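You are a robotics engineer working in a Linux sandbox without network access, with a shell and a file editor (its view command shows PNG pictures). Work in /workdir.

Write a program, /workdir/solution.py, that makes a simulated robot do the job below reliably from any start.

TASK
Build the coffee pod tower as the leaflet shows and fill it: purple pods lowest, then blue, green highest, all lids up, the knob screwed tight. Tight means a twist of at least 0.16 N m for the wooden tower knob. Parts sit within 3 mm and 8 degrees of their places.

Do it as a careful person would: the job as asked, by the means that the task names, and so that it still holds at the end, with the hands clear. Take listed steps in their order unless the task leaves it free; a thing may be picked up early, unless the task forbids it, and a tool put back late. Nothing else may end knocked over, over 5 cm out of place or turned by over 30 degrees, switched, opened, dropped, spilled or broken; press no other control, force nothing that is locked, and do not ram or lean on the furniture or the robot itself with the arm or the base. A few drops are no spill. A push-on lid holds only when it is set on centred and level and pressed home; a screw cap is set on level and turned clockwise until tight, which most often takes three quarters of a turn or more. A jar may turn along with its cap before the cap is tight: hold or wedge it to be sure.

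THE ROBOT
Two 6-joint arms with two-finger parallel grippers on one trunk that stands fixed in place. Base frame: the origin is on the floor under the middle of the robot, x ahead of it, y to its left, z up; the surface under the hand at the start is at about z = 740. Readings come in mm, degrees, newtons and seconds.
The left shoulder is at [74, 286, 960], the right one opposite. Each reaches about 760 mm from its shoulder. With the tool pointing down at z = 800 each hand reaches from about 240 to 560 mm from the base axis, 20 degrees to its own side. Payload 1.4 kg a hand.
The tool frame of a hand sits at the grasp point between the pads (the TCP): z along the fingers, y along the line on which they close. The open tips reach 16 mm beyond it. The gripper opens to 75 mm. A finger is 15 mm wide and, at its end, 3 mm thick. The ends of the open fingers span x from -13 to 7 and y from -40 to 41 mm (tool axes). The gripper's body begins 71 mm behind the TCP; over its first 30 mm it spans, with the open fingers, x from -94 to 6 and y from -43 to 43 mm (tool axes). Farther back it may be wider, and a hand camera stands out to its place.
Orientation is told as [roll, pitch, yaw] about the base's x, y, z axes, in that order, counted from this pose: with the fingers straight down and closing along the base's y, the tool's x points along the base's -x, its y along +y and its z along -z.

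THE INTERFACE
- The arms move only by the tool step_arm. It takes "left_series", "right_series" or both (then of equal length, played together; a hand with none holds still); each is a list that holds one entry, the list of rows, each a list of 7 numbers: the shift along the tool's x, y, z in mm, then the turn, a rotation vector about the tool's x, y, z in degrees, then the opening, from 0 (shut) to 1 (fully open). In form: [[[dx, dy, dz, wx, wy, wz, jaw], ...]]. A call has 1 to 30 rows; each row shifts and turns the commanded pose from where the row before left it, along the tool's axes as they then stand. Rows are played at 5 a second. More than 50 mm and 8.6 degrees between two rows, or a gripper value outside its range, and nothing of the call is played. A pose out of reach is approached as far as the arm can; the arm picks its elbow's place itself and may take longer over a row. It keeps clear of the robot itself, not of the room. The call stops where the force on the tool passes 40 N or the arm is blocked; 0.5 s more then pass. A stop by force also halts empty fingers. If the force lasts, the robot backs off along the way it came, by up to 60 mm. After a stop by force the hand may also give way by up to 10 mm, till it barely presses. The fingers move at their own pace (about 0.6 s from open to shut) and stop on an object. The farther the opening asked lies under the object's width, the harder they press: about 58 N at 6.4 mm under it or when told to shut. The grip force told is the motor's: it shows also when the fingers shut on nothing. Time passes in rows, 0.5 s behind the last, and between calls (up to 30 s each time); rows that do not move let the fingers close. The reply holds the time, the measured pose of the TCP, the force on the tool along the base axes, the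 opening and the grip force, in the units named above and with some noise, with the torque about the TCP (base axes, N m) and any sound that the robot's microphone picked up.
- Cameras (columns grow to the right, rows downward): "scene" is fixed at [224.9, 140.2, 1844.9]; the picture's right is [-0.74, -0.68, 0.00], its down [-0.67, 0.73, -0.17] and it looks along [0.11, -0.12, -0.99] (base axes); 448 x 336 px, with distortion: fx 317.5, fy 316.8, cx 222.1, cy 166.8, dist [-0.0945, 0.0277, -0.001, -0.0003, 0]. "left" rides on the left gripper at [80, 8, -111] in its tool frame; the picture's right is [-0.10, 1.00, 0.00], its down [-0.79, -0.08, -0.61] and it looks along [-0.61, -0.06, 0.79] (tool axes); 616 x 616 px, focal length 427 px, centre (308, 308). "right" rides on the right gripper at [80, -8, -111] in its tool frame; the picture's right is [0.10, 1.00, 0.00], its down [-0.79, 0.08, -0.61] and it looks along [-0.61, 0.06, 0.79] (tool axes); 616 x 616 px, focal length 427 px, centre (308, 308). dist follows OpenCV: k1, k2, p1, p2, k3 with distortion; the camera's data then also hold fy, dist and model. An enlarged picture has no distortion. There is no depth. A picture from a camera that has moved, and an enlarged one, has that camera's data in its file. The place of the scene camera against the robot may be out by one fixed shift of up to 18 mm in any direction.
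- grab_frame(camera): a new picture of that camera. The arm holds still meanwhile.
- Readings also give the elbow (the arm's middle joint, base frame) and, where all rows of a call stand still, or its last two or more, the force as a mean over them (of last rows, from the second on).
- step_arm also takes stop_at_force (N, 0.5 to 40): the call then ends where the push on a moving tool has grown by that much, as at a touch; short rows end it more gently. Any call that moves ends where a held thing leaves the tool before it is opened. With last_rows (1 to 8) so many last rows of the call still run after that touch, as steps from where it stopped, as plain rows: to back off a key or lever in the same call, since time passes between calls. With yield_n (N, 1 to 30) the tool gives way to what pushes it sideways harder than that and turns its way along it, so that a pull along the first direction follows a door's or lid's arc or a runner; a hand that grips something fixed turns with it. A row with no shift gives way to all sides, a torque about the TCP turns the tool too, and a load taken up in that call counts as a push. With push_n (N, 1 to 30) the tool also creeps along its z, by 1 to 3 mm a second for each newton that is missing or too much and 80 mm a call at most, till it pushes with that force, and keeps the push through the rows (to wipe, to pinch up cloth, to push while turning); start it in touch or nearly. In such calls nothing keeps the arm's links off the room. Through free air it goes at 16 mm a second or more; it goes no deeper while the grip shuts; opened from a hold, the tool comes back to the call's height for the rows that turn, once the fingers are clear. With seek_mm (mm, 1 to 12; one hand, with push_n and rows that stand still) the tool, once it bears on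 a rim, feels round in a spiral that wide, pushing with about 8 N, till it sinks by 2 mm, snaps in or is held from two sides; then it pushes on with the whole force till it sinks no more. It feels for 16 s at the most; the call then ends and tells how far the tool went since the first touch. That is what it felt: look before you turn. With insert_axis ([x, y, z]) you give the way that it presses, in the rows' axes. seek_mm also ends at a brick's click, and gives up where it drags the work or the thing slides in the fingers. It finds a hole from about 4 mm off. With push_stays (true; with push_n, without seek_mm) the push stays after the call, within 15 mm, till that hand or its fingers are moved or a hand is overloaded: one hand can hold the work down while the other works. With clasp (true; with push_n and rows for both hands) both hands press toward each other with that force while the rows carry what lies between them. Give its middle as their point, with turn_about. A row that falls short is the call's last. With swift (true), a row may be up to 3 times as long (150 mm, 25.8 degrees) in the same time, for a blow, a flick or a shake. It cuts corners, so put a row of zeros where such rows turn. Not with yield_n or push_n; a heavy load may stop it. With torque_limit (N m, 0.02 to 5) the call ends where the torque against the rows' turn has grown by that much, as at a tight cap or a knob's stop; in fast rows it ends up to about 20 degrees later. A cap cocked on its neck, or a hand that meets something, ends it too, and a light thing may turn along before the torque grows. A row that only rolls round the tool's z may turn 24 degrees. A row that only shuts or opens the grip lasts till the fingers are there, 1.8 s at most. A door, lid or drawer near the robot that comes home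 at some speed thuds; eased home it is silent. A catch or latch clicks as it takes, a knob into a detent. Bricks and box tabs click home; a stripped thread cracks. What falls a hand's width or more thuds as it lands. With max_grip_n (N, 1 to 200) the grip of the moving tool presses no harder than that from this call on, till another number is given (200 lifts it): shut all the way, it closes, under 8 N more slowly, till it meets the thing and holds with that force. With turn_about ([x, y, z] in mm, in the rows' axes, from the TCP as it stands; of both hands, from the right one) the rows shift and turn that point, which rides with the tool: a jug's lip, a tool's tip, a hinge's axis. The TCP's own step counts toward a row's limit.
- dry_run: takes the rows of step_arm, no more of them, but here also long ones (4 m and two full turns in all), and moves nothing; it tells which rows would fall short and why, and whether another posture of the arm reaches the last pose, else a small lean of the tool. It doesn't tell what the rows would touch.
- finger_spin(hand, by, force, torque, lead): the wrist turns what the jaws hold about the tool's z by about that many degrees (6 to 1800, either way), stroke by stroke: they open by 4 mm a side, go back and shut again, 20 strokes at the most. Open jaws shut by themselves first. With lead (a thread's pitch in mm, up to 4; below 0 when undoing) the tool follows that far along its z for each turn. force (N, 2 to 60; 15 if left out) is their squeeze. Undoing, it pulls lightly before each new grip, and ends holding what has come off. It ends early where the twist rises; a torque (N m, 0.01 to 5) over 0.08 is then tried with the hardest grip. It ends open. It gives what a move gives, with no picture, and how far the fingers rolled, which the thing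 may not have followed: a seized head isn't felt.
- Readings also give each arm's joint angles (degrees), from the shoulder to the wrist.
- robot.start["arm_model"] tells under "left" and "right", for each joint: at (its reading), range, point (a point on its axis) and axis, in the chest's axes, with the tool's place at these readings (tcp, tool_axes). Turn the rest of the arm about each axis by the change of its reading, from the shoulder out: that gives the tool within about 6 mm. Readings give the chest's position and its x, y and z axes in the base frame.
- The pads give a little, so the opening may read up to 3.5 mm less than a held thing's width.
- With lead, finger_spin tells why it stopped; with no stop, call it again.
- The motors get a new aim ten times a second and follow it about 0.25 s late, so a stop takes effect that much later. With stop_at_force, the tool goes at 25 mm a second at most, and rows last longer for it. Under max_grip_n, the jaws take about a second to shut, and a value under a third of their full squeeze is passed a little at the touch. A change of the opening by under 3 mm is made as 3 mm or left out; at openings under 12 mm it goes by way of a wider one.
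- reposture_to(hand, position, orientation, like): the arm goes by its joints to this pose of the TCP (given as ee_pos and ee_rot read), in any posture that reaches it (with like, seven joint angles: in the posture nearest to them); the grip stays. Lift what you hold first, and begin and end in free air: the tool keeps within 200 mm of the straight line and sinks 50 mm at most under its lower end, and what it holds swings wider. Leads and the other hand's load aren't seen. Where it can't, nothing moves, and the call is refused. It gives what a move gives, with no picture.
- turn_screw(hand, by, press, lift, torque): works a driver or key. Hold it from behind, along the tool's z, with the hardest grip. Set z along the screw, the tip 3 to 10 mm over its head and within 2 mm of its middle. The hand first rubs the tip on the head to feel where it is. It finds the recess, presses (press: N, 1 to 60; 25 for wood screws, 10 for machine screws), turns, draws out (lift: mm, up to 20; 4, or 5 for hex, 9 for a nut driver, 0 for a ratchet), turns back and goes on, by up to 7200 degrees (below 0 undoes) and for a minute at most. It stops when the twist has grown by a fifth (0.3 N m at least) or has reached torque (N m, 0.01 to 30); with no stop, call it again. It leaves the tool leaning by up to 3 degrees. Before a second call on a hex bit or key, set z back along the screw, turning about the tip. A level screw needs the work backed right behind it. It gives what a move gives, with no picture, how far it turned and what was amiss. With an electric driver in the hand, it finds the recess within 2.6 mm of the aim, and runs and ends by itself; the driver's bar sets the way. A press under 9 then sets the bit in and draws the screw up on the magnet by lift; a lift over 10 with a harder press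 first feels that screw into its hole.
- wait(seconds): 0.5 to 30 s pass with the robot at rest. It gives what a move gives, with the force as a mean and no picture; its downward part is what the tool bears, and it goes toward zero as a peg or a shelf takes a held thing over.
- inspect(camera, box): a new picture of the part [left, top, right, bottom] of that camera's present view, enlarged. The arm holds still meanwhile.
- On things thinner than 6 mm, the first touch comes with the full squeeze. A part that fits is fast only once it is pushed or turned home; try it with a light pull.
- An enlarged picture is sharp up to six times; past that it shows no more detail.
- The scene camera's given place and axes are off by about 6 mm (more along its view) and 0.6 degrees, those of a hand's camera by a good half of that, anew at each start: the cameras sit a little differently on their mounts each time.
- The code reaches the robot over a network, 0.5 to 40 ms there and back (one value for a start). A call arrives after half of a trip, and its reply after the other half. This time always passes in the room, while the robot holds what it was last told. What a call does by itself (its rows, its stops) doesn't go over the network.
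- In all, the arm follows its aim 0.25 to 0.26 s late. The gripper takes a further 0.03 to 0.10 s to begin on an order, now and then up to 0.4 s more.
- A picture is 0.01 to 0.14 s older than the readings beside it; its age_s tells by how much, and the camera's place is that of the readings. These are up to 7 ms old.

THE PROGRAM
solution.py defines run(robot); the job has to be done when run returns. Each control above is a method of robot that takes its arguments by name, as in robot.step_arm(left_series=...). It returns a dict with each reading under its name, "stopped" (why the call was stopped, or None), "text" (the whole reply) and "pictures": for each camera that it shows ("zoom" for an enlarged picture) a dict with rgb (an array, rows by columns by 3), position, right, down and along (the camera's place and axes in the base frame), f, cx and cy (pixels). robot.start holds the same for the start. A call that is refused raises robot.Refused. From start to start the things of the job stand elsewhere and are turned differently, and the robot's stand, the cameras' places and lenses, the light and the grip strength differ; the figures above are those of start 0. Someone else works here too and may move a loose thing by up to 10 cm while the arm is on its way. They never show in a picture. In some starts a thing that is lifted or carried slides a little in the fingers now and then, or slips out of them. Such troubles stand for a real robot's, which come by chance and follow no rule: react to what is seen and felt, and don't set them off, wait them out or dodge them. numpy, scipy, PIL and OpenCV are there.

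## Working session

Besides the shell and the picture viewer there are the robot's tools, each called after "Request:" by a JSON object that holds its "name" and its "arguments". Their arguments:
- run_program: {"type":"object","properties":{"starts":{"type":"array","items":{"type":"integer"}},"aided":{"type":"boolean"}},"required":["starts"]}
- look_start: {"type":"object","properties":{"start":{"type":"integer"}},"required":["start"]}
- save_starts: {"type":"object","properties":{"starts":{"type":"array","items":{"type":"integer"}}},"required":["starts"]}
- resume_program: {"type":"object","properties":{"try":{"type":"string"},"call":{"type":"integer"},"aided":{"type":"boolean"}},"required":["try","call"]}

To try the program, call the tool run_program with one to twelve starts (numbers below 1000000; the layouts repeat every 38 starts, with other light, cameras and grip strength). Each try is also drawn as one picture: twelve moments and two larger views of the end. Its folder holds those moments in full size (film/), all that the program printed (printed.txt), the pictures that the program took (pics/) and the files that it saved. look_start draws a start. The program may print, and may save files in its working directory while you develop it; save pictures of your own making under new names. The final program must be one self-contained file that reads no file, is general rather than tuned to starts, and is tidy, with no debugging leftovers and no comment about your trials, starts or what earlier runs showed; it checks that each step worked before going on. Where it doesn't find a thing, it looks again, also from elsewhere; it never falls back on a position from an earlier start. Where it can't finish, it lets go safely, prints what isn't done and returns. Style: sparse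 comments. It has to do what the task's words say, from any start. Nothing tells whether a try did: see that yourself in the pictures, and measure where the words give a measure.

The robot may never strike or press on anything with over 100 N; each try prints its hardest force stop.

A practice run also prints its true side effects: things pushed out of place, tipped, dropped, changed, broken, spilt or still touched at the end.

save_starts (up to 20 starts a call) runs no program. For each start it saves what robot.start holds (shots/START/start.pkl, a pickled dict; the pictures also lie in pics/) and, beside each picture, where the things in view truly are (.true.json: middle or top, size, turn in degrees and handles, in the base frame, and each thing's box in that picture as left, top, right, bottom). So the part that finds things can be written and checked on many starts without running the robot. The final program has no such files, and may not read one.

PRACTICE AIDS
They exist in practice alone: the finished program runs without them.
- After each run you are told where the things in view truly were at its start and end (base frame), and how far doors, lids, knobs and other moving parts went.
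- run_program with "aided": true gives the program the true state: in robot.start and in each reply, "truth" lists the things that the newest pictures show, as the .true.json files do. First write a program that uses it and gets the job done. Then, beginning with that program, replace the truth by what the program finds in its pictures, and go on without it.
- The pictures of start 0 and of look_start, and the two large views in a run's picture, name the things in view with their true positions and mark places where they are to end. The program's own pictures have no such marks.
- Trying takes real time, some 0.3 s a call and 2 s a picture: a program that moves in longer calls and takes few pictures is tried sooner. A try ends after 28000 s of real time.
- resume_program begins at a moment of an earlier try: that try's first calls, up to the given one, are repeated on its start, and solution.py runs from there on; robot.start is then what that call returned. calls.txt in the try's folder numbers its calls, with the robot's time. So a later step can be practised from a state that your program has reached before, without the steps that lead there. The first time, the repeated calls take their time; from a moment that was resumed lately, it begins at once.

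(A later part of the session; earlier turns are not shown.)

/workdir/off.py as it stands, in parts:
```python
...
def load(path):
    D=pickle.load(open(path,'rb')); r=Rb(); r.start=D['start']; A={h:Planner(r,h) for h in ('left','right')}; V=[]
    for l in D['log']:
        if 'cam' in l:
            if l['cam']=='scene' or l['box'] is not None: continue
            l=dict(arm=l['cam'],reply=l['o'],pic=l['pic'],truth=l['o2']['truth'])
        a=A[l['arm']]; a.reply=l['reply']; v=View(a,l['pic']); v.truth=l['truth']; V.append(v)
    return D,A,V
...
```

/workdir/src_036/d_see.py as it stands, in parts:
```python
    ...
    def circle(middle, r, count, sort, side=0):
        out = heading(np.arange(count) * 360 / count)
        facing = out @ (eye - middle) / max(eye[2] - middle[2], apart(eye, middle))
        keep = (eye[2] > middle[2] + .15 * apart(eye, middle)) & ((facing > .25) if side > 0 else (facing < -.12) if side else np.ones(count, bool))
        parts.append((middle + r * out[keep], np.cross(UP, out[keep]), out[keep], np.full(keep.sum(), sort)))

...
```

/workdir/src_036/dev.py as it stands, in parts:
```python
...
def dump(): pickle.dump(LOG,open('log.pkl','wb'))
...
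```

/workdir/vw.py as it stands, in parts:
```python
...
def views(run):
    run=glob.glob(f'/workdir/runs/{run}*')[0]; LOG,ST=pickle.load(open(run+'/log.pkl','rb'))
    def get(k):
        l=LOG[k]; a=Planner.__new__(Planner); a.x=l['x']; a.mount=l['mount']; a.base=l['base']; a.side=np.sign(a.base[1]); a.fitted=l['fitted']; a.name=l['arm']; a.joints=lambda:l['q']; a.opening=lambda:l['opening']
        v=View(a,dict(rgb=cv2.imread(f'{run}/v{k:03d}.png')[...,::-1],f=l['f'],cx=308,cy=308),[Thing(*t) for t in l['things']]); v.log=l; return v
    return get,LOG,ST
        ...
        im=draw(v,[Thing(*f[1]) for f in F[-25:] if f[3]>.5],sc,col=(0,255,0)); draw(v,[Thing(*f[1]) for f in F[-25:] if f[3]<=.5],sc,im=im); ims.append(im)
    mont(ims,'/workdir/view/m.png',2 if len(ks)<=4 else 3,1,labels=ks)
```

```bash
cd /workdir && for s in 25 26 27 28 29 30 31 32; do echo "== $s"; cat runs/036_start$s/printed.txt | cut -c1-200 | head -14; done; cat st.sh
```

```text
== 25
calls 1696 views 165 time 2062.2 cpu 235 tower 21
== 26
[state 42 tower 18 call 1305 view 142] Trying again: the sleeve is not where it was
calls 1859 views 207 time 2270.9 cpu 282 tower 21
== 27
[state 5 tower 2 call 318 view 53] Trying again: the purple pod has been moved
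[state 10 tower 4 call 415 view 63] Trying again: the fingers met something over the purple pod
[state 30 tower 12 call 916 view 108] Trying again: the fingers met something over the sleeve
[state 32 tower 12 call 960 view 112] Trying again: the sleeve has been moved
[state 44 tower 17 call 1256 view 139] Trying again: the green pod cannot be set down
calls 1882 views 187 time 2228.9 cpu 239 tower 21
== 28
[state 43 tower 19 call 1255 view 135] Trying again: there is no way to move a part that has to go
[state 44 tower 19 call 1255 view 135] Trying again: there is no way to move a part that has to go
[state 45 tower 19 call 1255 view 135] Trying again: there is no way to move a part that has to go
[state 46 tower 19 call 1255 view 135] Trying again: there is no way to move a part that has to go
[state 47 tower 19 call 1255 view 135] Trying again: there is no way to move a part that has to go
[state 48 tower 19 call 1255 view 135] Trying again: there is no way to move a part that has to go
[state 49 tower 19 call 1255 view 135] Trying again: there is no way to move a part that has to go
[state 50 tower 19 call 1255 view 135] Trying again: there is no way to move a part that has to go
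[state 51 tower 19 call 1255 view 135] Trying again: there is no way to move a part that has to go
[state 52 tower 19 call 1255 view 135] Trying again: there is no way to move a part that has to go
[state 53 tower 19 call 1255 view 135] there is no way to move a part that has to go
    ~~~~~~~~~~^^^^^^^^^^^^^^^^^^^^^^^^^^^^^^^^^^^^^^^^^^^^^^^^^^^^^^^^^^^^^^^^^^^^^^
  File "solution.py", line 2107, in g
    try: r = f(self, *a, **k)
== 29
calls 1783 views 165 time 2061.9 cpu 216 tower 21
== 30
calls 1722 views 171 time 1988.8 cpu 218 tower 21
== 31
[state 45 tower 20 call 1303 view 141] Trying again: the knob cannot be set down
calls 1694 views 168 time 1948.6 cpu 213 tower 21
== 32
[state 46 tower 20 call 1456 view 145] Trying again: the knob did not go in
calls 1839 views 172 time 2083.5 cpu 207 tower 21
#!/bin/bash
# st.sh RUN from to : spy lines between two states
f=$(ls -d runs/$1*|head -1)/spy.txt
awk -v a=$2 -v b=${3:-$2} '/^## STATE/{k=$3} k!="" && k>=a && k<=b' $f | sed -e 's/step_arm//' -e 's/  */ /g' | cut -c1-${W:-190}
```

```bash
cd /workdir && ./st.sh 036_start31 45 47 | grep '##' | cut -c1-220 | head -70; echo; ./st.sh 036_start27 44 46 | grep '##' | cut -c1-220 | head -60
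```

```text
## STATE 45 tower 20 call 1283 t 1413.6 cpu 193
## > add (knob)
## > take (plan(6.5 left <knob [299.8 633.8 743.2] lean 5.7 yaw -0.2> [ 54.3 408.9 768.2 -74.3 -10. ] (21, (1, 0, 4), 54, 30, 33.8)))
## view 139 [ 53.2 402.7 833.5 -43.8 -10. ]
## view 140 [ 54.5 408.7 818. -74.5 -10. ]
## follow <knob [300.9 634. 742.4] lean 9.5 yaw -0.5> moved [ 0.8 0.2 -0.7] seen 1.00 share 0.80
## > sink ([297.7 633.6 767.3], R)
## < sink -0.59
## > put (left, (<knob [417.1 244.6 950. ] lean 0.0 yaw 83.0>), True)
## ! put Trouble('the knob cannot be set down')
## ! add Trouble('the knob cannot be set down')
## STATE 46 tower 20 call 1303 t 1436.2 cpu 194
## > lay (left)
## > sink ([364.3 476.5 767.8], R)
## < sink 1.14
## STATE 47 tower 20 call 1320 t 1453.6 cpu 195
## > hunt (<knob [361.4 476.3 745.3] lean 3.9 yaw 39.3>)
## view 141 [ 28.5 332.8 902.7 1.8 -0. ]

## STATE 44 tower 17 call 1239 t 1452.4 cpu 206
## > add (green pod)
## > take (plan(13.4 right <green pod [ 525. -324.8 742.6] lean 0.6 yaw 0.3> [ -3. 464.5 784.3 3. -40. ] (43, (-2, 0, 0), 64, 12, 49.6)))
## view 137 [ -1.9 460.3 842.7 -1.2 -10. ]
## view 138 [ -3. 466.1 833. 3. -40. ]
## follow <green pod [ 525.8 -324.3 741. ] lean 0.1 yaw 0.3> moved [-1. 0.1 -0.2] seen 1.00 share 0.90
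## > sink ([ 524.3 -324.2 782.7], R)
## < sink -0.73
## > put (right, (<green pod [411.3 191.7 884. ] lean 0.0 yaw 0.0>), True)
## ! put Trouble('the green pod cannot be set down')
## ! add Trouble('the green pod cannot be set down')
## STATE 45 tower 17 call 1256 t 1472.7 cpu 208
## > lay (right)
## > sink ([ 417.1 -243.9 785.2], R)
## < sink 0.78
## STATE 46 tower 17 call 1272 t 1488.4 cpu 208
## > hunt (<green pod [ 422.6 -242.8 744.7] lean 1.0 yaw 0.5>)
## view 139 [ 10.5 344.6 906. -1.6 -0. ]
```

```bash
cd /workdir && ./st.sh 036_start32 46 49 | grep '##' | cut -c1-200 | head -120
```

```text
## STATE 46 tower 20 call 1347 t 1486.3 cpu 186
## > add (knob)
## > take (plan(4.4 left <knob [388.3 623.3 743. ] lean 0.8 yaw 0.1> [ 44.6 460.2 768.1 15.4 -20. ] (21, (1, 0, 4), 54, 30, 33.8)))
## view 142 [ 43.8 466.8 834.3 15.8 -10. ]
## follow <knob [391.5 625.4 741.2] lean 3.5 yaw 0.1> moved [ 3.2 2.1 -1.8] seen 1.00 share 0.66
## view 143 [ 44.4 462.9 816.3 15.6 -20. ]
## follow <knob [392.5 625.1 739.3] lean 2.2 yaw 0.1> moved [ 1. -0.4 -1.9] seen 1.00 share 0.78
## > sink ([391.7 624.1 764.4], R)
## < sink -0.93
## > put (left, (<knob [415.9 144.3 950. ] lean 0.0 yaw 64.5>), True)
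## > exact (left, [ 414.8 145. 1007.2 -20. -17.6], <knob [415.9 144.3 950. ] lean 0.0 yaw 64.5>, True)
## view 144 [ -23.6 387.1 1007.3 3.6 -17.6]
## > gauge (view)
## follow <knob [415. 145.3 983.1] lean 2.3 yaw -79.7> moved [-1.7 1. 0.2] seen 0.68 share 0.85
## < gauge <knob [ 7.7 0.1 21.8] lean 160.3 yaw -118.6>
## < align [-0.1 -0.2 -1.4]
## < exact ([415.7 144. 971.7], R)
## > lower (left, <knob [415.9 144.3 950. ] lean 0.0 yaw 64.5>, [415.7 144. 971.7], R)
## > enter (left, [415.7 144. 983.7], R, 4.50)
## > sink ([415.7 144. 987.7], R)
## < sink 0.24
## > sink ([415.7 144. 978.7], R, 4, 4)
## < sink 3.46
## > sink ([413.3 144.8 987.7], R)
## < sink -0.27
## > sink ([413.3 144.8 978.7], R, 4, 4)
## < sink 3.27
## > sink ([418. 143.1 987.7], R)
## < sink -0.14
## > sink ([418. 143.1 978.7], R, 4, 4)
## < sink 5.24
## > sink ([416.4 146. 987.7], R)
## < sink -0.08
## > sink ([416.4 146. 978.7], R, 4, 4)
## < sink 3.39
## > sink ([414.9 141.9 987.7], R)
## < sink -0.12
## > sink ([414.9 141.9 978.7], R, 4, 4)
## < sink 3.98
## > sink ([411.4 145.5 987.7], R)
## < sink 0.40
## > sink ([411.4 145.5 978.7], R, 4, 4)
## < sink 4.97
## ! enter Trouble('the knob did not go in')
## ! lower Trouble('the knob did not go in')
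## ! put Trouble('the knob did not go in')
## ! add Trouble('the knob did not go in')
## STATE 47 tower 20 call 1456 t 1576.6 cpu 188
## > lay (left)
## > sink ([386. 427.8 766.2], R)
## < sink 0.00
## STATE 48 tower 20 call 1469 t 1590.8 cpu 189
## > locate ()
## view 145 [ -24.9 372.5 1010.9 1.2 -10. ]
## follow <tier [415.5 144.9 879. ] lean 0.0 yaw 64.2> moved [-0.3 0.2 0.5] seen 0.48 share 0.90
## follow <green pod [368.9 128.2 882.9] lean 0.2 yaw -0.2> moved [0. 0.2 0.5] seen 0.91 share 0.92
## follow <green pod [431.9 98.2 882.8] lean 0.2 yaw -0.2> moved [-0.5 0.3 0.3] seen 0.77 share 0.84
## follow <green pod [398.9 191.2 883.2] lean 0.1 yaw -0.2> moved [-0.6 -0.5 0.6] seen 0.91 share 0.95
## follow <green pod [463.6 160.7 882.9] lean 0.2 yaw -0.2> moved [-0.1 0.2 0.3] seen 0.67 share 0.87
## follow <sleeve [414.9 145.9 900.3] lean 0.1 yaw 64.5> moved [-0.9 1.2 -0.2] seen 0.26 share 0.00
## follow <washer [415.1 145.2 941.7] lean 0.2 yaw 64.5> moved [-0.8 0.5 1.2] seen 1.00 share 0.93
## STATE 49 tower 20 call 1472 t 1595.5 cpu 190
## > hunt (<knob [386.3 427.5 743.1] lean 0.5 yaw -40.1>)
## view 146 [ 20. 337. 903. 1.4 -0. ]
```

```bash
cd /workdir && cat src/d_see.py
```

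```text
AREA = np.array([[130., -580.], [790., 840.]])
HUES = {'purple': 277., 'blue': 211., 'green': 138.}
RISE, FALL, EDGE, RIDGE = range(4)
SEAT, DISC, RING, PRINT = 50.1, 4., 12.8, 20.35
TIP, POST = TABLE + 222, 9.9
ROUND, ASIDE = heading(np.arange(0, 360, 5)), np.arange(-26, 26.1, .2)
# Radius and height of the circle by which each kind is spotted.
MARK = {'pod': (PRINT, 45), 'sleeve': (8.75, 40), 'washer': (13, 5), 'knob': (16.5, 21), 'disc': (74, 4), 'ring': (21.3, RING)}
# Circles on which a kind's colour is read, and its range of hue, saturation and value.
PAINT = {
    'pod': ((17, 18, 23), 45, (100, .07, .3), (310, 1, 1)),
    'sleeve': ((8.75,), 40, (0, 0, .45), (360, .42, 1)),
    'washer': ((7, 9, 11), 8, (32, .2, .25), (66, 1, 1)),
    'knob': ((4, 8, 12), 30, (4, .17, .12), (34, .8, .72)),
    'tier': ((28, 40, 52, 64), DISC, (0, 0, 0), (360, .3, .62)),
    'foot': ((28, 40, 52, 64), 9, (0, 0, 0), (360, .3, .62)),
}
# How far a fit may shift (mm) and turn (degrees) a thing that stands on the table.
LOOSE = {
    'pod': (3, 3, .5, 1, 1, .01), 'sleeve': (3, 3, .15, .3, .3, .01), 'washer': (3, 3, .15, .7, .7, .01),
    'knob': (3, 3, .15, 3, 3, .01), 'tier': (3, 3, .5, .1, .1, 5), 'foot': (3, 3, .3, .05, .05, .01),
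}
CLOSE = {kind: (4, 4, 1.5) + spread[3:] for kind, spread in LOOSE.items()} | {'tier': (4, 4, 2, .4, .4, 4)}
# The same for a thing that lies anyhow: when it's first seen, and later on.
TUMBLED, LEANING = (5, 5, 4, 10, 10, 10), (3, 3, 1, 3, 3, 4)


def grid(step, z):
    return np.stack(np.meshgrid(*(np.arange(a, b, step) for a, b in AREA.T), z), -1).reshape(-1, 3)


def seats(tier, h=0.):
    return tier.p + (SEAT * heading(np.arange(45, 360, 90)) + h * UP) @ tier.R.T


def lathe(profile):
    return np.concatenate([r * ROUND + h * UP for r, h in profile])


def contour(thing, eye):
    """Points, tangents, outward directions and sorts of the edges that show from eye, in the thing's frame."""
    eye = (eye - thing.p) @ thing.R
    parts = []

    def circle(middle, r, count, sort, side=0):
        out = heading(np.arange(count) * 360 / count)
        facing = out @ (eye - middle) / max(eye[2] - middle[2], apart(eye, middle))
        keep = (eye[2] > middle[2] + .15 * apart(eye, middle)) & ((facing > .25) if side > 0 else (facing < -.12) if side else np.ones(count, bool))
        parts.append((middle + r * out[keep], np.cross(UP, out[keep]), out[keep], np.full(keep.sum(), sort)))

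    def flanks(middle, r, heights):
        if apart(eye, middle) > max(eye[2], 2 * r):
            out = np.repeat(heading(bearing(eye - middle) + deg(np.arccos(r / apart(eye, middle))) * np.array([1, -1])), len(heights), 0)
            parts.append((middle + r * out + np.tile(heights, 2)[:, None] * UP, 0 * out + UP, out, np.full(len(out), RISE)))

    def flatten(points):
        rays = (points - eye) @ np.linalg.svd((thing.height / 2 * UP - eye)[None])[2].T
        return np.float32(rays[:, 1:] / np.abs(rays[:, :1]))

    def outline(profile, count, sort, beside=None):
        skin = lathe(profile)
        flat = flatten(skin)
        hull = cv2.convexHull(flat, returnPoints=False)[:, 0]
        hull = np.append(hull, hull[0])
        run = np.append(0, np.cumsum(norm(np.diff(flat[hull], axis=0), axis=1)))
        t = np.arange(count) * run[-1] / count
        points, ahead, behind = (np.stack([np.interp((t + d) % run[-1], run, c) for c in skin[hull].T], 1) for d in np.array([0, .2, -.2]) * t[1])
        along, out = (v / norm(v, axis=1, keepdims=True) for v in (ahead - behind, points - skin.mean(0)))
        keep = np.ones(count, bool)
        if beside:
            other = cv2.convexHull(flatten(lathe(beside)))
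            keep = np.array([cv2.pointPolygonTest(other, uv, False) < 0 for uv in flatten(points).tolist()])
        parts.append((points[keep], along[keep], out[keep], np.full(keep.sum(), sort)))

    top = thing.height * UP
    if thing.kind == 'pod':
        circle(top, PRINT, 64, RIDGE)
        body, flange = [(17.2, 0), (18, 1.2), (22.1, 43)], [(25.5, 43.2), (25.5, 45)]
        outline(body, 40, EDGE, flange)
        outline(flange, 32, EDGE, body if eye[2] < 60 else None)
    elif thing.kind == 'sleeve' and thing.fallen():
        outline(SHAPE['sleeve'], 48, EDGE)
        circle(top, 7.5, 16, EDGE)
    elif thing.kind == 'sleeve':
        circle(top, 7.5, 28, RISE)
        circle(top, 10, 28, FALL)
        outline(SHAPE['sleeve'], 36, EDGE)
    elif thing.kind == 'washer':
        outline([(12.1, 0), (13, .9), (13, 7.1), (12.1, 8)], 48, EDGE)
        circle(top, 5, 12, EDGE)
    elif thing.kind == 'knob':
        outline(SHAPE['knob'][1:], 56, EDGE)
        outline(SHAPE['knob'][:2], 32, EDGE, SHAPE['knob'][1:])
        circle(top, SHAPE['knob'][-1][0], 40, EDGE, 1)
    elif thing.kind == 'foot':
        outline([(74, 0), (74, 9)], 90, RISE)
        circle(15 * UP, 13, 32, FALL)
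    else:
        outline([(73.4, 0), (74, .6), (74, DISC - .6), (73.4, DISC)], 90, RISE)
        rings = SEAT * heading(np.arange(45, 360, 90))
        for seat in rings:
            circle(seat + RING * UP, 20, 36, RISE, -1)
            circle(seat + 13.2 * UP, 22.9, 30, FALL, 1)
            circle(seat + 3.8 * UP, 22.9, 30, RISE, 1)
            flanks(seat, 22.9, np.linspace(5.5, 10.5, 5))
        circle(21.5 * UP, 11.05, 24, FALL, 1)
        flanks(0 * UP, 10.8, np.linspace(6, 19, 8))
        parts = [np.concatenate(part) for part in zip(*parts)]
        points, free = parts[0], True
        sight = eye - points
        for middle, r, h in [(seat, 22.9, 13.6) for seat in rings] + [(0 * UP, 11, 22.4)]:
            t = ((middle - points)[:, :2] * sight[:, :2]).sum(1) / apart(eye, points) ** 2
            t = np.clip(t, 0, np.maximum(h - points[:, 2], 0) / sight[:, 2])
            free &= (apart(points + t[:, None] * sight, middle) > r + 1.2) | (apart(points, middle) < r + .1)
        return [part[free] for part in parts]
    return [np.concatenate(part) for part in zip(*parts)]


def votes(feature, valid, radius, blur, level, ridge=False):
    """How well each pixel is the middle of a circle that is higher inside, or of a bright ring."""
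    feature = cv2.GaussianBlur(feature, (0, 0), blur)
    valid = cv2.erode(np.uint8(valid), np.ones((int(3 * blur) * 2 + 1,) * 2, np.uint8)).astype(np.float32)
    gy, gx = np.gradient(feature * blur / level)
    if ridge:
        (gxy, gxx), gyy = np.gradient(gx * blur), np.gradient(gy * blur, axis=0)
    pad, (rows, columns) = int(radius) + 1, feature.shape
    score, count = np.zeros((2, rows + 2 * pad, columns + 2 * pad), np.float32)
    for c, s, _ in np.float32(heading(np.arange(0, 180, 15))):
        if ridge:
            main = gxx * -(c * c) - gxy * (2 * c * s) - gyy * (s * s)
            cross = gxx + gyy + main
        else:
            main, cross = gx * -c - gy * s, gy * c - gx * s
        vote = valid * main / np.sqrt(1 + main * main + 4 * cross * cross)
        for side in (1, -1):
            x, y = (pad - side * int(round(radius * t)) for t in (c, s))
            score[y:y + rows, x:x + columns] += vote if ridge or side > 0 else -vote
            count[y:y + rows, x:x + columns] += valid
    return (score / np.maximum(count, 16))[pad:-pad, pad:-pad]


class View:
    def __init__(self, arm, picture, things=()):
        self.arm, self.q, self.opening, self.things = arm, arm.joints(), arm.opening(), list(things)
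        self.image = cv2.GaussianBlur(picture['rgb'].astype(np.float32), (0, 0), .7)
        self.f, self.c = picture['f'], np.array([picture['cx'], picture['cy']]) - .5
        self.settle()

    def settle(self):
        """Takes over the arm's present calibration."""
        self.p, self.R = self.arm.eye(self.q)
        p, R = self.arm.tool(self.q)
        fingers = hand_points(self.opening, self.arm.side)[0]
        plate = block((-60, 8), (-200, 200), (-66, -60), step=400)
        self.free = np.ones(self.image.shape[:2], np.float32)
        self.free[:2] = self.free[:, :2] = self.free[:, -2:] = 0
        for part in (fingers[fingers[:, 1] > 0], fingers[fingers[:, 1] < 0], plate):
            self.hide(p + part @ R.T, 3 if self.arm.fitted else 10)
        self.free[int(self.project(p + R @ [8, 0, -60])[1]):] = 0

    def hide(self, points, margin=3):
        if ((points - self.p) @ self.R[:, 2]).min() > 5:
            hull = cv2.convexHull(np.int32(self.project(points)))
            cv2.fillConvexPoly(self.free, hull, 0)
            cv2.polylines(self.free, [hull], True, 0, 2 * margin)

    def project(self, points):
        local = (points - self.p) @ self.R
        return self.f * local[..., :2] / np.maximum(local[..., 2:], 1) + self.c

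    def ray(self, uv):
        """Unit direction in the camera's axes."""
        ray = np.append((uv - self.c) / self.f, 1)
        return ray / norm(ray)

    def sample(self, uv, image=None):
        uv = np.float32(uv).reshape(-1, uv.shape[-2], 2)
        return cv2.remap(self.image if image is None else image, uv, None, cv2.INTER_LINEAR)

    def shows(self, points):
        return self.sample(self.project(points), self.free)[0] > .99

    def flat(self, low, high, step):
        """The picture laid onto the level rectangle from low to high, and where that is good."""
        K = np.array([[self.f, 0, self.c[0]], [0, self.f, self.c[1]], [0, 0, 1]])
        H = K @ self.R.T @ np.array([[step, 0, 0], [0, step, 0], low - self.p]).T
        size = tuple(int(n) for n in (high - low)[:2] / step)
        image, free = (cv2.warpPerspective(layer, H, size, flags=cv2.INTER_LINEAR | cv2.WARP_INVERSE_MAP) for layer in (self.image, self.free))
        x, y = np.ogrid[:size[0], :size[1]]
        ahead = H[2, 0] * x + H[2, 1] * y + H[2, 2] > 0
        near = np.hypot(low[0] + step * x - self.p[0], low[1] + step * y - self.p[1]) < 1.9 * (self.p[2] - low[2])
        return image, (free > .99) & (ahead & near).T

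    def spot(self, kind, base=TABLE + 2, near=None, within=120., least=.42):
        """Places at which the round mark of an upright thing of this kind seems to show, the best first."""
        radius, height = MARK[kind]
        step = 2.5 if kind == 'disc' else 1.4 if radius > 12 else 1.
        points = grid(20, base + height)
        points = points[self.shows(points) & (apart(points, self.p) < 1.8 * (self.p[2] - base - height))]
        if near is not None:
            points = points[apart(points, near) < within + radius + 15]
        if not len(points):
            return []
        low, high = points.min(0) - [30, 30, 0], points.max(0) + 30
        image, valid = self.flat(low, high, step)
        red, green, blue = np.moveaxis(np.log(image + 10), -1, 0)
        if kind in ('pod', 'sleeve', 'ring'):
            score = votes(np.minimum(np.minimum(red, green), blue), valid, radius / step, 1.2, .012, True)
        elif kind == 'washer':
            score = votes(green - blue, valid, radius / step, 1.5, .05)
        else:
            score = votes(-red - green, valid, radius / step, 1.6, .09)
        size = int(radius / step) | 1
        rows, columns = np.nonzero((score > least) & (score == cv2.dilate(score, np.ones((size, size), np.uint8))))
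        found = [(score[i, j], at(low + [step * j, step * i, 0], base)) for i, j in zip(rows, columns)]
        return [p for _, p in sorted(found, key=lambda f: -f[0]) if near is None or apart(p, near) < within][:30]

    def covered(self, points, owner):
        """Which of the owner's points lie behind other things."""
        hidden = np.zeros(len(points), bool)
        for thing in self.things:
            if thing.same(owner) or apart(thing.p, owner.p) > thing.radius + owner.radius + apart(owner.p, self.p):
                continue
            radii, heights = np.transpose(SHAPE[thing.kind])
            h = np.arange(1, thing.height + .1, 3.5)
            local, eye = (points - thing.p) @ thing.R, (self.p - thing.p) @ thing.R
            t = (h - local[:, 2:]) / (eye[2] - local[:, 2:])
            off = np.hypot(*(local[:, k:k + 1] + t * (eye[k] - local[:, k:k + 1]) for k in (0, 1)))
            hidden |= ((t > .01) & (t < 1) & (off < np.interp(h, heights, radii) + 1)).any(1)
        return hidden

    def edges(self, thing, reach):
        """The thing's contour points, and for each the nearest strong edge across it."""
        local, along, out, sort = contour(thing, self.p)
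        points = thing.p + local @ thing.R.T
        uv = self.project(points)
        normal = (self.project(points + .1 * along @ thing.R.T) - uv)[:, ::-1] * [1, -1]
        normal /= norm(normal, axis=1, keepdims=True) + 1e-9
        normal *= np.sign(((self.project(points + .1 * out @ thing.R.T) - uv) * normal).sum(1, keepdims=True))
        t = np.arange(-reach - 2.5, reach + 2.51, .5)
        lines = uv[:, None] + t[:, None] * normal[:, None]
        colours, free = self.sample(lines), self.sample(lines, self.free) > .99
        shown = free[:, len(t) // 2 - 4:len(t) // 2 + 5].all(1) & ~self.covered(points, thing)
        slope, white = colours[:, 7:-3] - colours[:, 3:-7], colours.min(2)
        ridge = 2 * white[:, 5:-5] - white[:, :-10] - white[:, 10:]
        reply = np.choose(sort[:, None], [slope.mean(2), -slope.mean(2), norm(slope, axis=2) / 1.7, ridge]) * free[:, 5:-5]
        t, each = t[5:-5], np.arange(len(uv))
        peaks = np.where((reply[:, 1:-1] >= reply[:, :-2]) & (reply[:, 1:-1] > reply[:, 2:]), reply[:, 1:-1], 0)
        k = (peaks * np.exp(-(t[1:-1] / reach) ** 2)).argmax(1) + 1
        a, b, c = (reply[each, k + d] for d in (-1, 0, 1))
        offset = t[k] + np.clip(.25 * (a - c) / np.minimum(a - 2 * b + c, -1e-6), -.5, .5)
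        return points, uv + offset[:, None] * normal, normal, shown, shown & (peaks[each, k - 1] > 4.5), offset, sort

    def pull(self, points, found, normal):
        """How far the points miss the edges found for them, and how that changes as they move."""
        seen = (points - self.p) @ self.R
        slopes = self.f * np.c_[normal / seen[:, 2:], -(normal * seen[:, :2]).sum(1) / seen[:, 2] ** 2] @ self.R.T
        return ((self.project(points) - found) * normal).sum(1), slopes

    def fit(self, things, spread, reaches=(5, 3, 2), others=()):
        """The things moved as one onto their edges; spread tells how far they may shift (mm) and turn (degrees)."""
        pivot, moved = things[-1].middle() if things[-1].fallen() else things[-1].point(things[-1].height), np.zeros(6)
        weights = np.diag(1 / np.square(np.array(spread, float)))

        def placed():
            R = spin(moved[3:])
            return [thing.moved(pivot + moved[:3] + R @ (thing.p - pivot), R @ thing.R) for thing in things]

        for reach in reaches:
            seen = []
            for view in (self, *others):
                points, found, normal, _, good, _, sort = (np.concatenate(part) for part in zip(*(view.edges(thing, reach) for thing in placed())))
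                if good.sum() >= 8:
                    seen.append((view, (points[good] - pivot - moved[:3]) @ spin(moved[3:]), found[good], normal[good], np.where(sort[good] == EDGE, 1., 2.5)))
            for _ in range(4 * bool(seen)):
                A, b = weights, weights @ moved
                for view, local, found, normal, trust in seen:
                    arms = local @ spin(moved[3:]).T
                    miss, pull = view.pull(pivot + moved[:3] + arms, found, normal)
                    slopes = np.c_[pull, rad(np.cross(arms, pull))]
                    weight = trust / (1 + (miss / (reach / 4)) ** 2)
                    A, b = A + slopes.T @ (slopes * weight[:, None]), b + slopes.T @ (weight * miss)
                moved -= np.linalg.solve(A, b)
        return placed()

    def hue(self, thing):
        """The thing's hue in the picture, or None if its colour doesn't suit its kind."""
        radii, height, low, high = PAINT[thing.kind]
        points = thing.p + np.concatenate([r * heading(np.arange(0, 360, 15)) + height * UP for r in radii]) @ thing.R.T
        if thing.fallen():
            points = thing.middle() + thing.radius * (.4 * UP + .25 * ROUND) + np.linspace(-.2, .2, len(ROUND))[:, None] * thing.height * thing.R[:, 2]
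        colours = self.sample(self.project(points))[0][self.shows(points) & ~self.covered(points, thing)]
        if len(colours) > 5:
            hsv = cv2.cvtColor(np.median(colours, 0)[None, None] / 255, cv2.COLOR_RGB2HSV)[0, 0]
            if (hsv >= low).all() and (hsv <= high).all():
                return hsv[0]

    def colour(self, thing):
        hue = self.hue(thing)
        if thing.kind == 'pod' and hue is not None:
            return min(HUES, key=lambda name: abs(HUES[name] - hue))

    def match(self, thing, painted=True):
        """The share of the thing's contour that is in view, and how well that part agrees with the picture."""
        _, _, _, shown, good, offset, sort = self.edges(thing, 3)
        hit = good & (np.abs(offset) < .9)
        share = np.mean([hit[sort == k].sum() / max(shown[sort == k].sum(), 8) for k in np.unique(sort)])
        sight = self.p - thing.point(thing.height)
        return shown.mean(), share * (not painted or sight[2] < .42 * norm(sight) or self.hue(thing) is not None)

    def follow(self, thing, spread, tries=((7, 4, 2), (15, 11, 7, 4, 3, 2)), painted=True):
        """The thing where it shows near its expected place, with the share in view and the match."""
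        results = [(thing, 0., 0.)]
        for reaches in tries:
            if results[-1][2] < .7 and self.shows(thing.skin()).any():
                fitted, = self.fit([thing], spread, reaches)
                results.append((fitted, *self.match(fitted, painted)))
        return max(results[::-1], key=lambda result: result[2])

    def post(self, foot, low):
        """The level direction across the line of sight, and how well the post shows at each step aside from its place."""
        across = np.cross(UP, foot.p - self.p) / apart(foot.p, self.p)
        heights = np.arange(max(low + 6, TIP - 110), TIP - 33)
        uv = self.project(at(foot.p, 0) + ASIDE[:, None] * across + heights[:, None, None] * UP)
        strip, free = self.sample(uv), self.sample(uv, self.free) > .99
        free = free[:, 3:] & free[:, :-3]
        edges = (np.sqrt(norm(strip[:, 3:] - strip[:, :-3], axis=2)) * free).sum(0) / np.maximum(free.sum(0), 12)
        sides = np.abs(across @ foot.R)
        halves = 4.35 * sides.sum() + .6 * sides.max() + np.arange(-.3, .31, .1)
        pairs = np.array([[np.interp(ASIDE + s * half, ASIDE[:-3] + .3, edges, 0, 0) for s in (-1, 1)] for half in halves])
        plain = np.median(edges[free.any(0)]) if free.any() else 1.
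        return across, (pairs.min(1) + .3 * pairs.max(1)).max(0) / 1.3 / plain

    def outlines(self, model, ground, angles, count):
        """The model at the points and angles at which its outline and colour best suit the picture, with scores."""
        gy, gx = np.gradient(cv2.GaussianBlur(np.log(self.image + 10), (0, 0), 1.), axis=(0, 1))
        grain = np.dstack([(gx * gx - gy * gy).sum(2), (2 * gx * gy).sum(2)])
        grain *= self.free[..., None] / (norm(grain, axis=2, keepdims=True) + .002)
        for thing in self.things:
            for uv in np.int32(self.project(thing.p + contour(thing, self.p)[0] @ thing.R.T)).tolist():
                cv2.circle(grain, uv, 3, (0, 0), -1)
        grain = cv2.GaussianBlur(grain, (0, 0), 2.5)
        hsv = cv2.cvtColor(self.image / 255, cv2.COLOR_RGB2HSV)
        paint = self.free * (cv2.inRange(hsv, *PAINT[model.kind][2:]) > 0)
        if model.colour:
            paint *= np.abs(hsv[..., 0] - HUES[model.colour]) < 38
        ground = ground[apart(ground, self.p) < np.minimum(1.3 * (self.p[2] - ground[:, 2]), 350)]
        if len(ground):
            ground = ground[self.sample(self.project(ground + model.radius * UP), cv2.blur(paint, (15, 15)))[0] > .3]
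        cells = np.unique(ground // [90, 90, 30], axis=0, return_inverse=True)[1].ravel()
        poses = [model.laid(0 * UP, turn(2, rad(yaw)) @ turn(1, rad(lean))) for yaw, lean in angles]
        scores = np.zeros((len(ground), len(poses)))
        for cell in np.unique(cells):
            places = ground[cells == cell]
            middle = places.mean(0)
            for k, thing in enumerate(poses):
                points, along = (part @ thing.R.T for part in contour(thing, self.p - middle)[:2])
                points = points + thing.p
                uv = self.project(middle + points)
                angle = 2 * bearing(self.project(middle + points + .1 * along) - uv)
                hits = -(self.sample(self.project(places[:, None] + points), grain) * heading(angle)[:, :2]).sum(2)
                quarters = [hits[:, part].mean(1) for part in np.array_split(np.argsort(bearing(uv - uv.mean(0))), 4)]
                scores[cells == cell, k] = (hits.mean(1) + np.min(quarters, 0)) / 2
        found, axes = [], np.array([thing.R[:, 2] for thing in poses])
        while len(found) < count and scores.max(initial=0) > .1:
            i, k = np.unravel_index(scores.argmax(), scores.shape)
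            found.append((poses[k].moved(poses[k].p + ground[i]), scores[i, k]))
            scores[np.ix_(apart(ground, ground[i]) < 9, axes @ axes[k] > .3)] = 0
        return found

    def guesses(self, kind, base, near, within):
        found = []
        if kind in ('knob', 'washer'):
            ground = grid(4, base)
            ground = ground if near is None else ground[apart(ground, near) < within]
            found = [thing for thing, _ in self.outlines(Thing(kind, 0 * UP), ground, [(0, 0)], 4)]
        if kind not in ('tier', 'foot'):
            return found + [Thing(kind, p) for p in self.spot(kind, base, near, within)]
        for p in self.spot('disc', base, near, within):
            if self.hue(Thing(kind, p)) is not None:
                rings = [ring for ring in self.spot('ring', base, p, 58, .5) if apart(ring, p) > 42]
                if kind == 'tier' and len(rings) > 1:
                    yaw = bearing(heading(4 * bearing(np.array(rings[:4]) - p)).sum(0)) / 4 - 45
                    found.append(Thing(kind, p, turn(2, rad(yaw))))
                elif kind == 'foot' and len(rings) < 2:
                    found.append(Thing(kind, p))
        return found

    def find(self, kind, base=TABLE + 2, near=None, within=120.):
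        """The upright things of this kind that clearly show."""
        spread = LOOSE[kind] if self.arm.fitted else (6, 6, 12, 4, 4, 5)
        found = []
        for guess in self.guesses(kind, base, near, within):
            if self.hue(guess) is not None:
                thing, = self.fit([guess], spread)
                seen, share = self.match(thing)
                if seen > .45 and share > .66 and all(apart(thing.p, other.p) > thing.radius for other in found):
                    thing.colour = self.colour(thing)
                    found.append(thing)
        return found

    def tumbled(self, model, ground):
        """Guesses, with their scores, at a thing like the model that lies anyhow over one of the ground's points."""
        if model.kind in ('tier', 'foot'):
            guesses = [guess for rise in (2, 12, 25) for guess in self.guesses(model.kind, TABLE + rise, None, 0)]
            return [(guess, .6) for guess in guesses if apart(ground, guess.p).min() < 5 and not any(map(guess.same, self.things))]
        guesses = []
        for guess, score in self.outlines(model, ground, [(0, 0), (0, 180)] + [(yaw, lean) for lean in (45, 85) for yaw in range(0, 360, 15)], 24):
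            thing, _, share = self.follow(guess, TUMBLED, [(9, 6, 4, 3, 2)])
            guesses.append((thing, score + share / 2 * (self.colour(thing) == model.colour)))
        return sorted(guesses, key=lambda guess: -guess[1])
```

```bash
cd /workdir && cat src/e_map.py
```

```text
STEPS = [name for colour in HUES for name in ('tier', *4 * [f'{colour} pod'], 'sleeve')] + ['washer', 'knob']
PARTS = ['foot'] + STEPS


class Survey:
    """Works out from many pictures both where things stand and how the arms differ from their readings."""

    def __init__(self, arms):
        self.arms, self.views, self.marks = arms, [], []

    def add(self, view):
        """Notes what shows in the view; view.things tells what is expected."""
        found = [thing for kind in SHAPE for thing in view.find(kind)]
        for thing in view.things:
            if not any(thing.same(other) for other in found):
                fitted, seen, share = view.follow(thing, CLOSE[thing.kind])
                if seen > .5 and share > .66:
                    found.append(fitted)
        view.found = [thing.seen_from(view.p, view.R) for thing in found]
        for thing in view.found:
            height = {'tier': RING, 'foot': 12, 'knob': 21}.get(thing.kind, thing.height)
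            for p in seats(thing, RING) if thing.kind == 'tier' else [thing.point(height)]:
                self.marks.append((len(self.views), str(thing), height, p / norm(p)))
        self.views.append(view)

    def review(self):
        """Goes through all the pictures again with the present calibration."""
        views, self.views, self.marks = self.views, [], []
        for view in views:
            self.add(view)

    def rays(self, xs):
        """Origin and direction of each mark's line of sight, with these calibrations."""
        index, _, _, rays = zip(*self.marks)
        p, R = np.zeros((len(self.views), 3)), np.zeros((len(self.views), 3, 3))
        for arm, x in zip(self.arms, xs):
            own = [k for k, view in enumerate(self.views) if view.arm is arm]
            if own:
                p[own], R[own] = arm.eye(np.array([self.views[k].q for k in own]), x)
        return p[list(index)], np.einsum('nij,nj->ni', R[list(index)], np.array(rays))

    def places(self, xs):
        p, d = self.rays(xs)
        z = TABLE + 3 + np.array([mark[2] for mark in self.marks])
        return p + d * ((z - p[:, 2]) / d[:, 2])[:, None]

    def alike(self):
        index, names = (np.array([mark[k] for mark in self.marks]) for k in (0, 1))
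        return (names[:, None] == names) & (index[:, None] != index)

    def sides(self):
        return np.array([self.views[mark[0]].arm.side for mark in self.marks])

    def search(self, pairs, which, values):
        """Tries values for some of the joint offsets, and keeps those with which the pairs of marks agree best."""
        x = np.array([arm.x for arm in self.arms])
        places = self.places(x)
        i, j = np.nonzero(np.triu(self.alike() & pairs & (apart(places[:, None], places[None]) < 130)))
        trials = np.stack(np.meshgrid(*values), -1).reshape(-1, len(values))
        scores = []
        for x[which] in trials:
            places = self.places(x)
            scores.append(np.exp(-(apart(places[i], places[j]) / 10) ** 2).sum() - .02 * np.square(x[which]).sum())
        x[which] = trials[np.argmax(scores)]
        for arm, part in zip(self.arms, x):
            arm.x = part

    def groups(self, within, together):
        """Rows that tell which marks are one and the same point."""
        places = self.places([arm.x for arm in self.arms])
        sides = self.sides()
        near = self.alike() & (apart(places[:, None], places[None]) < within) & (together | (sides[:, None] == sides))
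        rows = []
        while near.any():
            k = near.sum(1).argmax()
            row = near[k] | (np.arange(len(near)) == k)
            near[row], near[:, row] = False, False
            rows.append(row)
        return np.array(rows)

    def adjust(self, within, together=True, sure=False):
        rows = self.groups(within, together)
        group, used = np.nonzero(rows)
        heights = np.array([self.marks[row.argmax()][2] for row in rows])
        levels, doubt = np.full(len(rows), TABLE + 3), np.full(len(rows), 2.)
        prior, spread = np.tile(Arm.PRIOR, 2), np.tile(Arm.SPREAD, 2)
        ranges = norm(self.places([arm.x for arm in self.arms]) - self.rays([arm.x for arm in self.arms])[0], axis=1)[used]
        error = .25 + ranges / 800

        def misses(x):
            p, d = (part[used] for part in self.rays(x.reshape(2, -1)))
            across = np.eye(3) - d[:, :, None] * d[:, None]
            weighed = across / error[:, None, None] ** 2
            A = np.einsum('gn,nij->gij', rows[:, used] & (group == np.arange(len(rows))[:, None]), weighed) + np.outer(UP, UP) / doubt[:, None, None] ** 2
            b = np.zeros((len(rows), 3))
            np.add.at(b, group, np.einsum('nij,nj->ni', weighed, p))
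            points = np.linalg.solve(A, (b + UP * ((levels + heights) / doubt ** 2)[:, None])[..., None])[..., 0]
            return np.einsum('nij,nj->ni', across, points[group] - p), points[:, 2] - heights

        def residuals(x):
            off, bases = misses(x)
            return np.r_[(off / error[:, None]).ravel(), (bases - levels) / doubt, (x - prior) / spread]

        x, plain = np.concatenate([arm.x for arm in self.arms]), error
        for _ in range(4):
            off, bases = misses(x)
            size = norm(off, axis=1) / plain
            error = plain * np.sqrt(1 + (size / max(1.5, 2 * np.median(size))) ** 2)
            if sure:
                levels = np.where(bases > TABLE + 2, TABLE + 4, TABLE)
                doubt = .4 + np.abs(bases - levels) / 2
            x = least_squares(residuals, x, x_scale=spread, max_nfev=3).x
        for arm, part in zip(self.arms, x.reshape(2, -1)):
            arm.x = part

    def calibrate(self):
        if not self.arms[0].fitted:
            sides, wide, narrow = self.sides(), np.arange(-9, 9.1, 1.5), np.arange(-4, 4.1, .5)
            for k, arm in enumerate(self.arms):
                self.search(np.outer(sides == arm.side, sides == arm.side), np.s_[k, 3:6], [(-2.5, 0, 2.5), wide, wide])
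            self.adjust(20, False)
            self.search(sides[:, None] != sides, np.s_[:, 0], [narrow, narrow])
            self.adjust(20)
        self.adjust(12)
        self.adjust(9, sure=True)
        for arm in self.arms:
            arm.fitted = True
        for view in self.views:
            view.settle()

    def things(self, back=np.inf):
        """The parts before the line back that the newest pictures bear out best."""
        guesses = []
        for view in self.views[::-1]:
            for thing in view.found:
                thing = thing.set_in(view.p, view.R)
                ray = thing.point(thing.height) - view.p
                p = at(view.p + ray * (TABLE + 3 + thing.height - view.p[2]) / ray[2], TABLE + 3)
                if thing.kind == 'foot':
                    p = at(thing.p, TABLE)
                if p[0] < back and not any(str(other) == str(thing) and apart(other.p, p) < 14 for other in guesses):
                    guesses.append(Thing(thing.kind, p, turn(2, rad(bearing(thing.R[:, 0]))), thing.colour))
        scores = []
        for thing in guesses:
            shares, places = [], []
            for view in self.views[::-1]:
                view.things = [other for other in guesses if apart(other.p, thing.p) > other.radius + thing.radius]
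                if len(shares) < 5 and apart(view.p, thing.p) < 1.6 * (view.p[2] - TABLE):
                    fitted, seen, share = view.follow(thing, LOOSE[thing.kind])
                    if seen > .5:
                        shares.append(share)
                        if share > .6:
                            places.append(fitted)
            weights = .65 ** np.arange(len(shares))
            scores.append(weights @ shares / (weights.sum() + .3))
            if places:
                thing.take_pose(places[0])
        things = []
        for k in np.argsort(scores)[::-1]:
            thing = guesses[k]
            free = all(apart(thing.p, other.p) > .7 * (thing.radius + other.radius) for other in things)
            if scores[k] > .33 and free and [str(other) for other in things].count(str(thing)) < PARTS.count(str(thing)):
                things.append(thing)
        return things


class Ground:
    """Finds the two square trays by their colours."""
    STEP, HALF, RIM = 4., 173., 8.

    def __init__(self, views, things):
        low, high = at(AREA[0], TABLE + 2), at(AREA[1], TABLE + 2)
        layers = {}
        for view in views:
            for thing in things:
                view.hide(thing.skin() if thing.kind != 'foot' else thing.p + thing.radius * ROUND, 5)
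            image, valid = view.flat(low, high, self.STEP)
            view.settle()
            layers.setdefault(view.arm, []).append(np.ma.array(np.diff(np.log(image + 8)), mask=~np.dstack([valid, valid])))
        left, right = (np.ma.median(np.ma.array(stack), 0) for stack in layers.values())
        right += np.ma.median((left - right).reshape(-1, 2), 0).filled(0)
        tint = np.ma.mean(np.ma.array([left, right]), 0)
        self.points = low + self.STEP * np.stack([*np.indices(tint.shape[:2])[::-1], np.zeros(tint.shape[:2])], -1)
        outside = np.array([apart(self.points, thing.p) - thing.radius for thing in things])
        misses = []
        for kind in ('pod', 'tier', 'foot'):
            around = outside[[thing.kind == kind for thing in things]].min(0)
            misses.append(norm(tint.data - np.ma.median(tint[(around > 4) & (around < 14)], 0).data, axis=2))
        sort = np.where(np.min(misses, 0) < .15, np.argmin(misses, 0), 2)
        known = ~tint.mask[..., 0]
        self.trays = [self.square(np.float32(known * ((sort == k) - .4)), np.median([thing.p for thing in things if thing.kind == kind], 0))
                      for k, kind in enumerate(('pod', 'tier'))]
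        self.front, self.back = (np.min([p[0] for p, _ in self.trays]) + d for d in (-self.HALF, self.HALF))

    def square(self, member, near):
        offsets = self.STEP * np.moveaxis(np.indices((111, 111))[::-1] - 55, 0, -1)
        turns = turn(2, rad(np.arange(-8, 8.1)))[:, :2, :2]
        scores = []
        for R in turns:
            out = np.abs(offsets @ R).max(-1) - self.HALF
            scores.append(cv2.filter2D(member, -1, -np.tanh(out / 3) * np.exp(-(out / 25) ** 2)) * (apart(self.points, near) < 150))
        k, row, column = np.unravel_index(np.argmax(scores), np.shape(scores))
        return self.points[row, column, :2], turns[k]

    def outside(self, p):
        """How far p lies outside the nearer tray."""
        return np.min([np.abs((p[..., :2] - middle) @ R).max(-1) for middle, R in self.trays], 0) - self.HALF

    def level(self, p):
        return TABLE + 4 * (self.outside(p) < 0)

    def rim(self, p):
        return np.abs(self.outside(p) + self.RIM / 2) - self.RIM / 2

    def room(self, p):
        """Radius of the level ground round p, on a tray or between the two."""
        (right, _), (left, _) = self.trays
        between = np.min([p[..., 0] - self.front + 20, self.back - p[..., 0], p[..., 1] - right[1], left[1] - p[..., 1]], 0)
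        return np.where(self.outside(p) < 0, self.rim(p), np.minimum(self.rim(p), between))
```

```bash
cd /workdir && python - <<'EOF'
import glob,re
for f in sorted(glob.glob('runs/03[3-6]*/spy.txt')):
    L=[l for l in open(f) if l.startswith('##')]
    on=False;res=[];al=None
    for l in L:
        if l.startswith('## > put') : kn='<knob' in l and 'True' in l
        if l.startswith('## < align'): al=l[10:].strip()
        if l.startswith('## < gauge'): g=l[10:].strip()
        if l.startswith('## > enter') and kn: on=True;res=[]
        if on and l.startswith('## < sink'): res.append(float(l.split()[-1]))
        if on and (l.startswith('## < enter') or l.startswith('## ! enter')): on=False; print(f.split('/')[1],res[1::2],al,g)
EOF
```

```text
033_start10 [0.26] [-0.4 -0.4 -0.1] <knob [ 7.  -0.1 23.3] lean 160.3 yaw -169.2>
033_start12 [2.52] [-0.  -0.4 -0.8] <knob [ 6.7  0.1 22.1] lean 160.3 yaw -99.6>
033_start14 [5.14, 0.35] [ 0.  -0.4  0.3] <knob [10.3  0.3 20.6] lean 160.4 yaw -148.5>
033_start15 [4.51, 0.74] [-0. -0.  0.] <knob [ 8.9 -0.2 22.7] lean 160.2 yaw -148.5>
033_start16 [2.41] [-0.2 -0.4  0.9] <knob [ 9.   0.2 22.5] lean 160.5 yaw -118.5>
033_start19 [-0.82] [0.  1.5 1. ] <knob [10.3  0.2 21.4] lean 150.0 yaw -157.0>
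034_start17 [2.82, -0.39] [0. 0. 0.] <knob [ 9.7 -0.  20.9] lean 160.4 yaw -148.6>
034_start18 [0.28] [-1.3 -1.   1.2] <knob [ 8.5  0.2 24.6] lean 160.7 yaw -99.7>
034_start20 [2.33] [-0.3  0.4  0.4] <knob [ 9.2  0.7 25.9] lean 160.5 yaw -90.1>
034_start22 [1.79] [-0.6 -0.3  0.5] <knob [ 9.3  0.6 22.6] lean 150.3 yaw -157.9>
034_start23 [3.87, -0.24] [-0.1 -0.1 -1.4] <knob [ 8.7 -0.2 22. ] lean 160.1 yaw -90.6>
034_start24 [-0.47] [-1.1  0.1  1.4] <knob [ 9.4 -0.  19.9] lean 150.8 yaw -98.8>
034_start6 [2.48] [-0.2 -0.2 -0. ] <knob [ 7.9 -0.1 20. ] lean 160.4 yaw -118.8>
035_start21 [2.59] [-0.8 -0.4 -0.1] <knob [ 6.8  0.3 22.6] lean 160.5 yaw -158.8>
036_start25 [3.06, 1.74] [-1.1 -1.   0.4] <knob [ 8.5  0.8 20.5] lean 160.6 yaw -128.3>
036_start26 [2.92, 4.29, 4.1, -0.25] [-0.7 -0.5 -0.2] <knob [ 9.6  0.1 24.8] lean 160.3 yaw -148.4>
036_start27 [0.51] [-0.  -0.3 -0.6] <knob [ 7.9 -0.2 20.8] lean 160.7 yaw -148.7>
036_start29 [-0.53] [-0.6 -0.6  0.2] <knob [ 8.   0.  22.3] lean 160.5 yaw -108.8>
036_start30 [1.47] [-0.4 -0.1  0.6] <knob [ 9.4  0.1 21.8] lean 160.2 yaw -148.5>
036_start31 [-0.42] [-0.1  0.6 -0.5] <knob [ 8.4  0.2 20.6] lean 160.6 yaw -148.7>
036_start32 [3.46, 3.27, 5.24, 3.39, 3.98, 4.97] [-0.1 -0.2 -1.4] <knob [ 7.7  0.1 21.8] lean 160.3 yaw -118.6>
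036_start32 [2.95, -0.01] [-0.4 -0.6 -0.8] <knob [ 7.8  0.1 22.3] lean 160.6 yaw -159.0>
```

```bash
cd /workdir && cat vw.py; cat > t8.py <<'EOF'
from vw import *
seen={}
for d in sorted(glob.glob('runs/0[23]*')):
    try: ST=pickle.load(open(d+'/log.pkl','rb'))[1]
    except Exception: continue
    if ST and ST[0]['step']==0 and len(ST[0]['loose'])>=20 and 'trays' in ST[0]['ground']: seen[int(d.split('start')[1])]=ST[0]
print(sorted(seen))
im=np.full((1500,1900,3),255,np.uint8)
def px(p): return (int(1000-p[1]*1.3),int(1150-p[0]*1.5))
col={'pod':(200,0,200),'sleeve':(100,100,100),'washer':(0,180,220),'knob':(0,60,140),'tier':(0,0,0),'foot':(0,160,0)}
for s,st in seen.items():
    for m,R in st['ground']['trays']:
        c=[m+R@np.array(v)*173 for v in [(1,1),(1,-1),(-1,-1),(-1,1)]]
        cv2.polylines(im,[np.int32([px(q) for q in c])],True,(220,220,220),1)
for s,st in seen.items():
    for k,p,R,c in st['loose']: cv2.circle(im,px(p),5,col[k],-1)
    print(s,[m for m,_ in st['ground']['trays']],st['site'])
for y in range(-600,900,100): cv2.putText(im,str(y),px((100,y)),0,.6,(0,0,0))
for x in range(100,800,100): cv2.putText(im,str(x),px((x,740)),0,.6,(0,0,0))
cv2.imwrite('view/m.png',im[:1100])
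pickle.dump(seen,open('layouts.pkl','wb'))
EOF
OMP_NUM_THREADS=1 python t8.py
```

```text
from off import *
def views(run):
    run=glob.glob(f'/workdir/runs/{run}*')[0]; LOG,ST=pickle.load(open(run+'/log.pkl','rb'))
    def get(k):
        l=LOG[k]; a=Planner.__new__(Planner); a.x=l['x']; a.mount=l['mount']; a.base=l['base']; a.side=np.sign(a.base[1]); a.fitted=l['fitted']; a.name=l['arm']; a.joints=lambda:l['q']; a.opening=lambda:l['opening']
        v=View(a,dict(rgb=cv2.imread(f'{run}/v{k:03d}.png')[...,::-1],f=l['f'],cx=308,cy=308),[Thing(*t) for t in l['things']]); v.log=l; return v
    return get,LOG,ST
def job(run,k):
    """An offline Job at a saved state; arms move in thought only."""
    import re
    d=glob.glob(f'/workdir/runs/{run}*')[0]; st=pickle.load(open(d+'/log.pkl','rb'))[1][k]; J=Job.__new__(Job); J.arms=[]
    for dd in st['arms']:
        a=Planner.__new__(Planner); a.__dict__.update(dd); a.load=None; a.reply={a.name+'_opening':75*a.jaw}; J.arms.append(a)
    J.left,J.right=J.arms; J.loose,J.tower,J.unseen,J.ghosts=[Thing(*t) for t in st['loose']],[Thing(*t) for t in st['tower']],[Thing(*t) for t in st.get('unseen',[])],[]
    J.site,Planner.rear,J.rng=st['site'],st['rear'],np.random.default_rng(0); J.ground=g=Ground.__new__(Ground); g.__dict__.update(st['ground']); J.out=[a for a in J.arms if a.name in st['out']]
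    n=np.int32((AREA[1]-AREA[0])/4)[::-1]; g.points=at(AREA[0],TABLE+2)+4*np.stack([*np.indices(n)[::-1],np.zeros(n)],-1)
    for a,l in zip(J.arms,st['loads']): a.load=l and Thing(*l)
    return J
if __name__=='__main__':
    get,LOG,ST=views(sys.argv[1]); ims=[]; ks=list(map(int,sys.argv[2:])); sc=1.5 if len(ks)<=4 else 1
    for k in ks:
        v=get(k); F=v.log['fits']
        im=draw(v,[Thing(*f[1]) for f in F[-25:] if f[3]>.5],sc,col=(0,255,0)); draw(v,[Thing(*f[1]) for f in F[-25:] if f[3]<=.5],sc,im=im); ims.append(im)
    mont(ims,'/workdir/view/m.png',2 if len(ks)<=4 else 3,1,labels=ks)Traceback (most recent call last):
  File "/workdir/t8.py", line 6, in <module>
    if ST and ST[0]['step']==0 and len(ST[0]['loose'])>=20 and 'trays' in ST[0]['ground']: seen[int(d.split('start')[1])]=ST[0]
              ~~^^^
KeyError: 0
```

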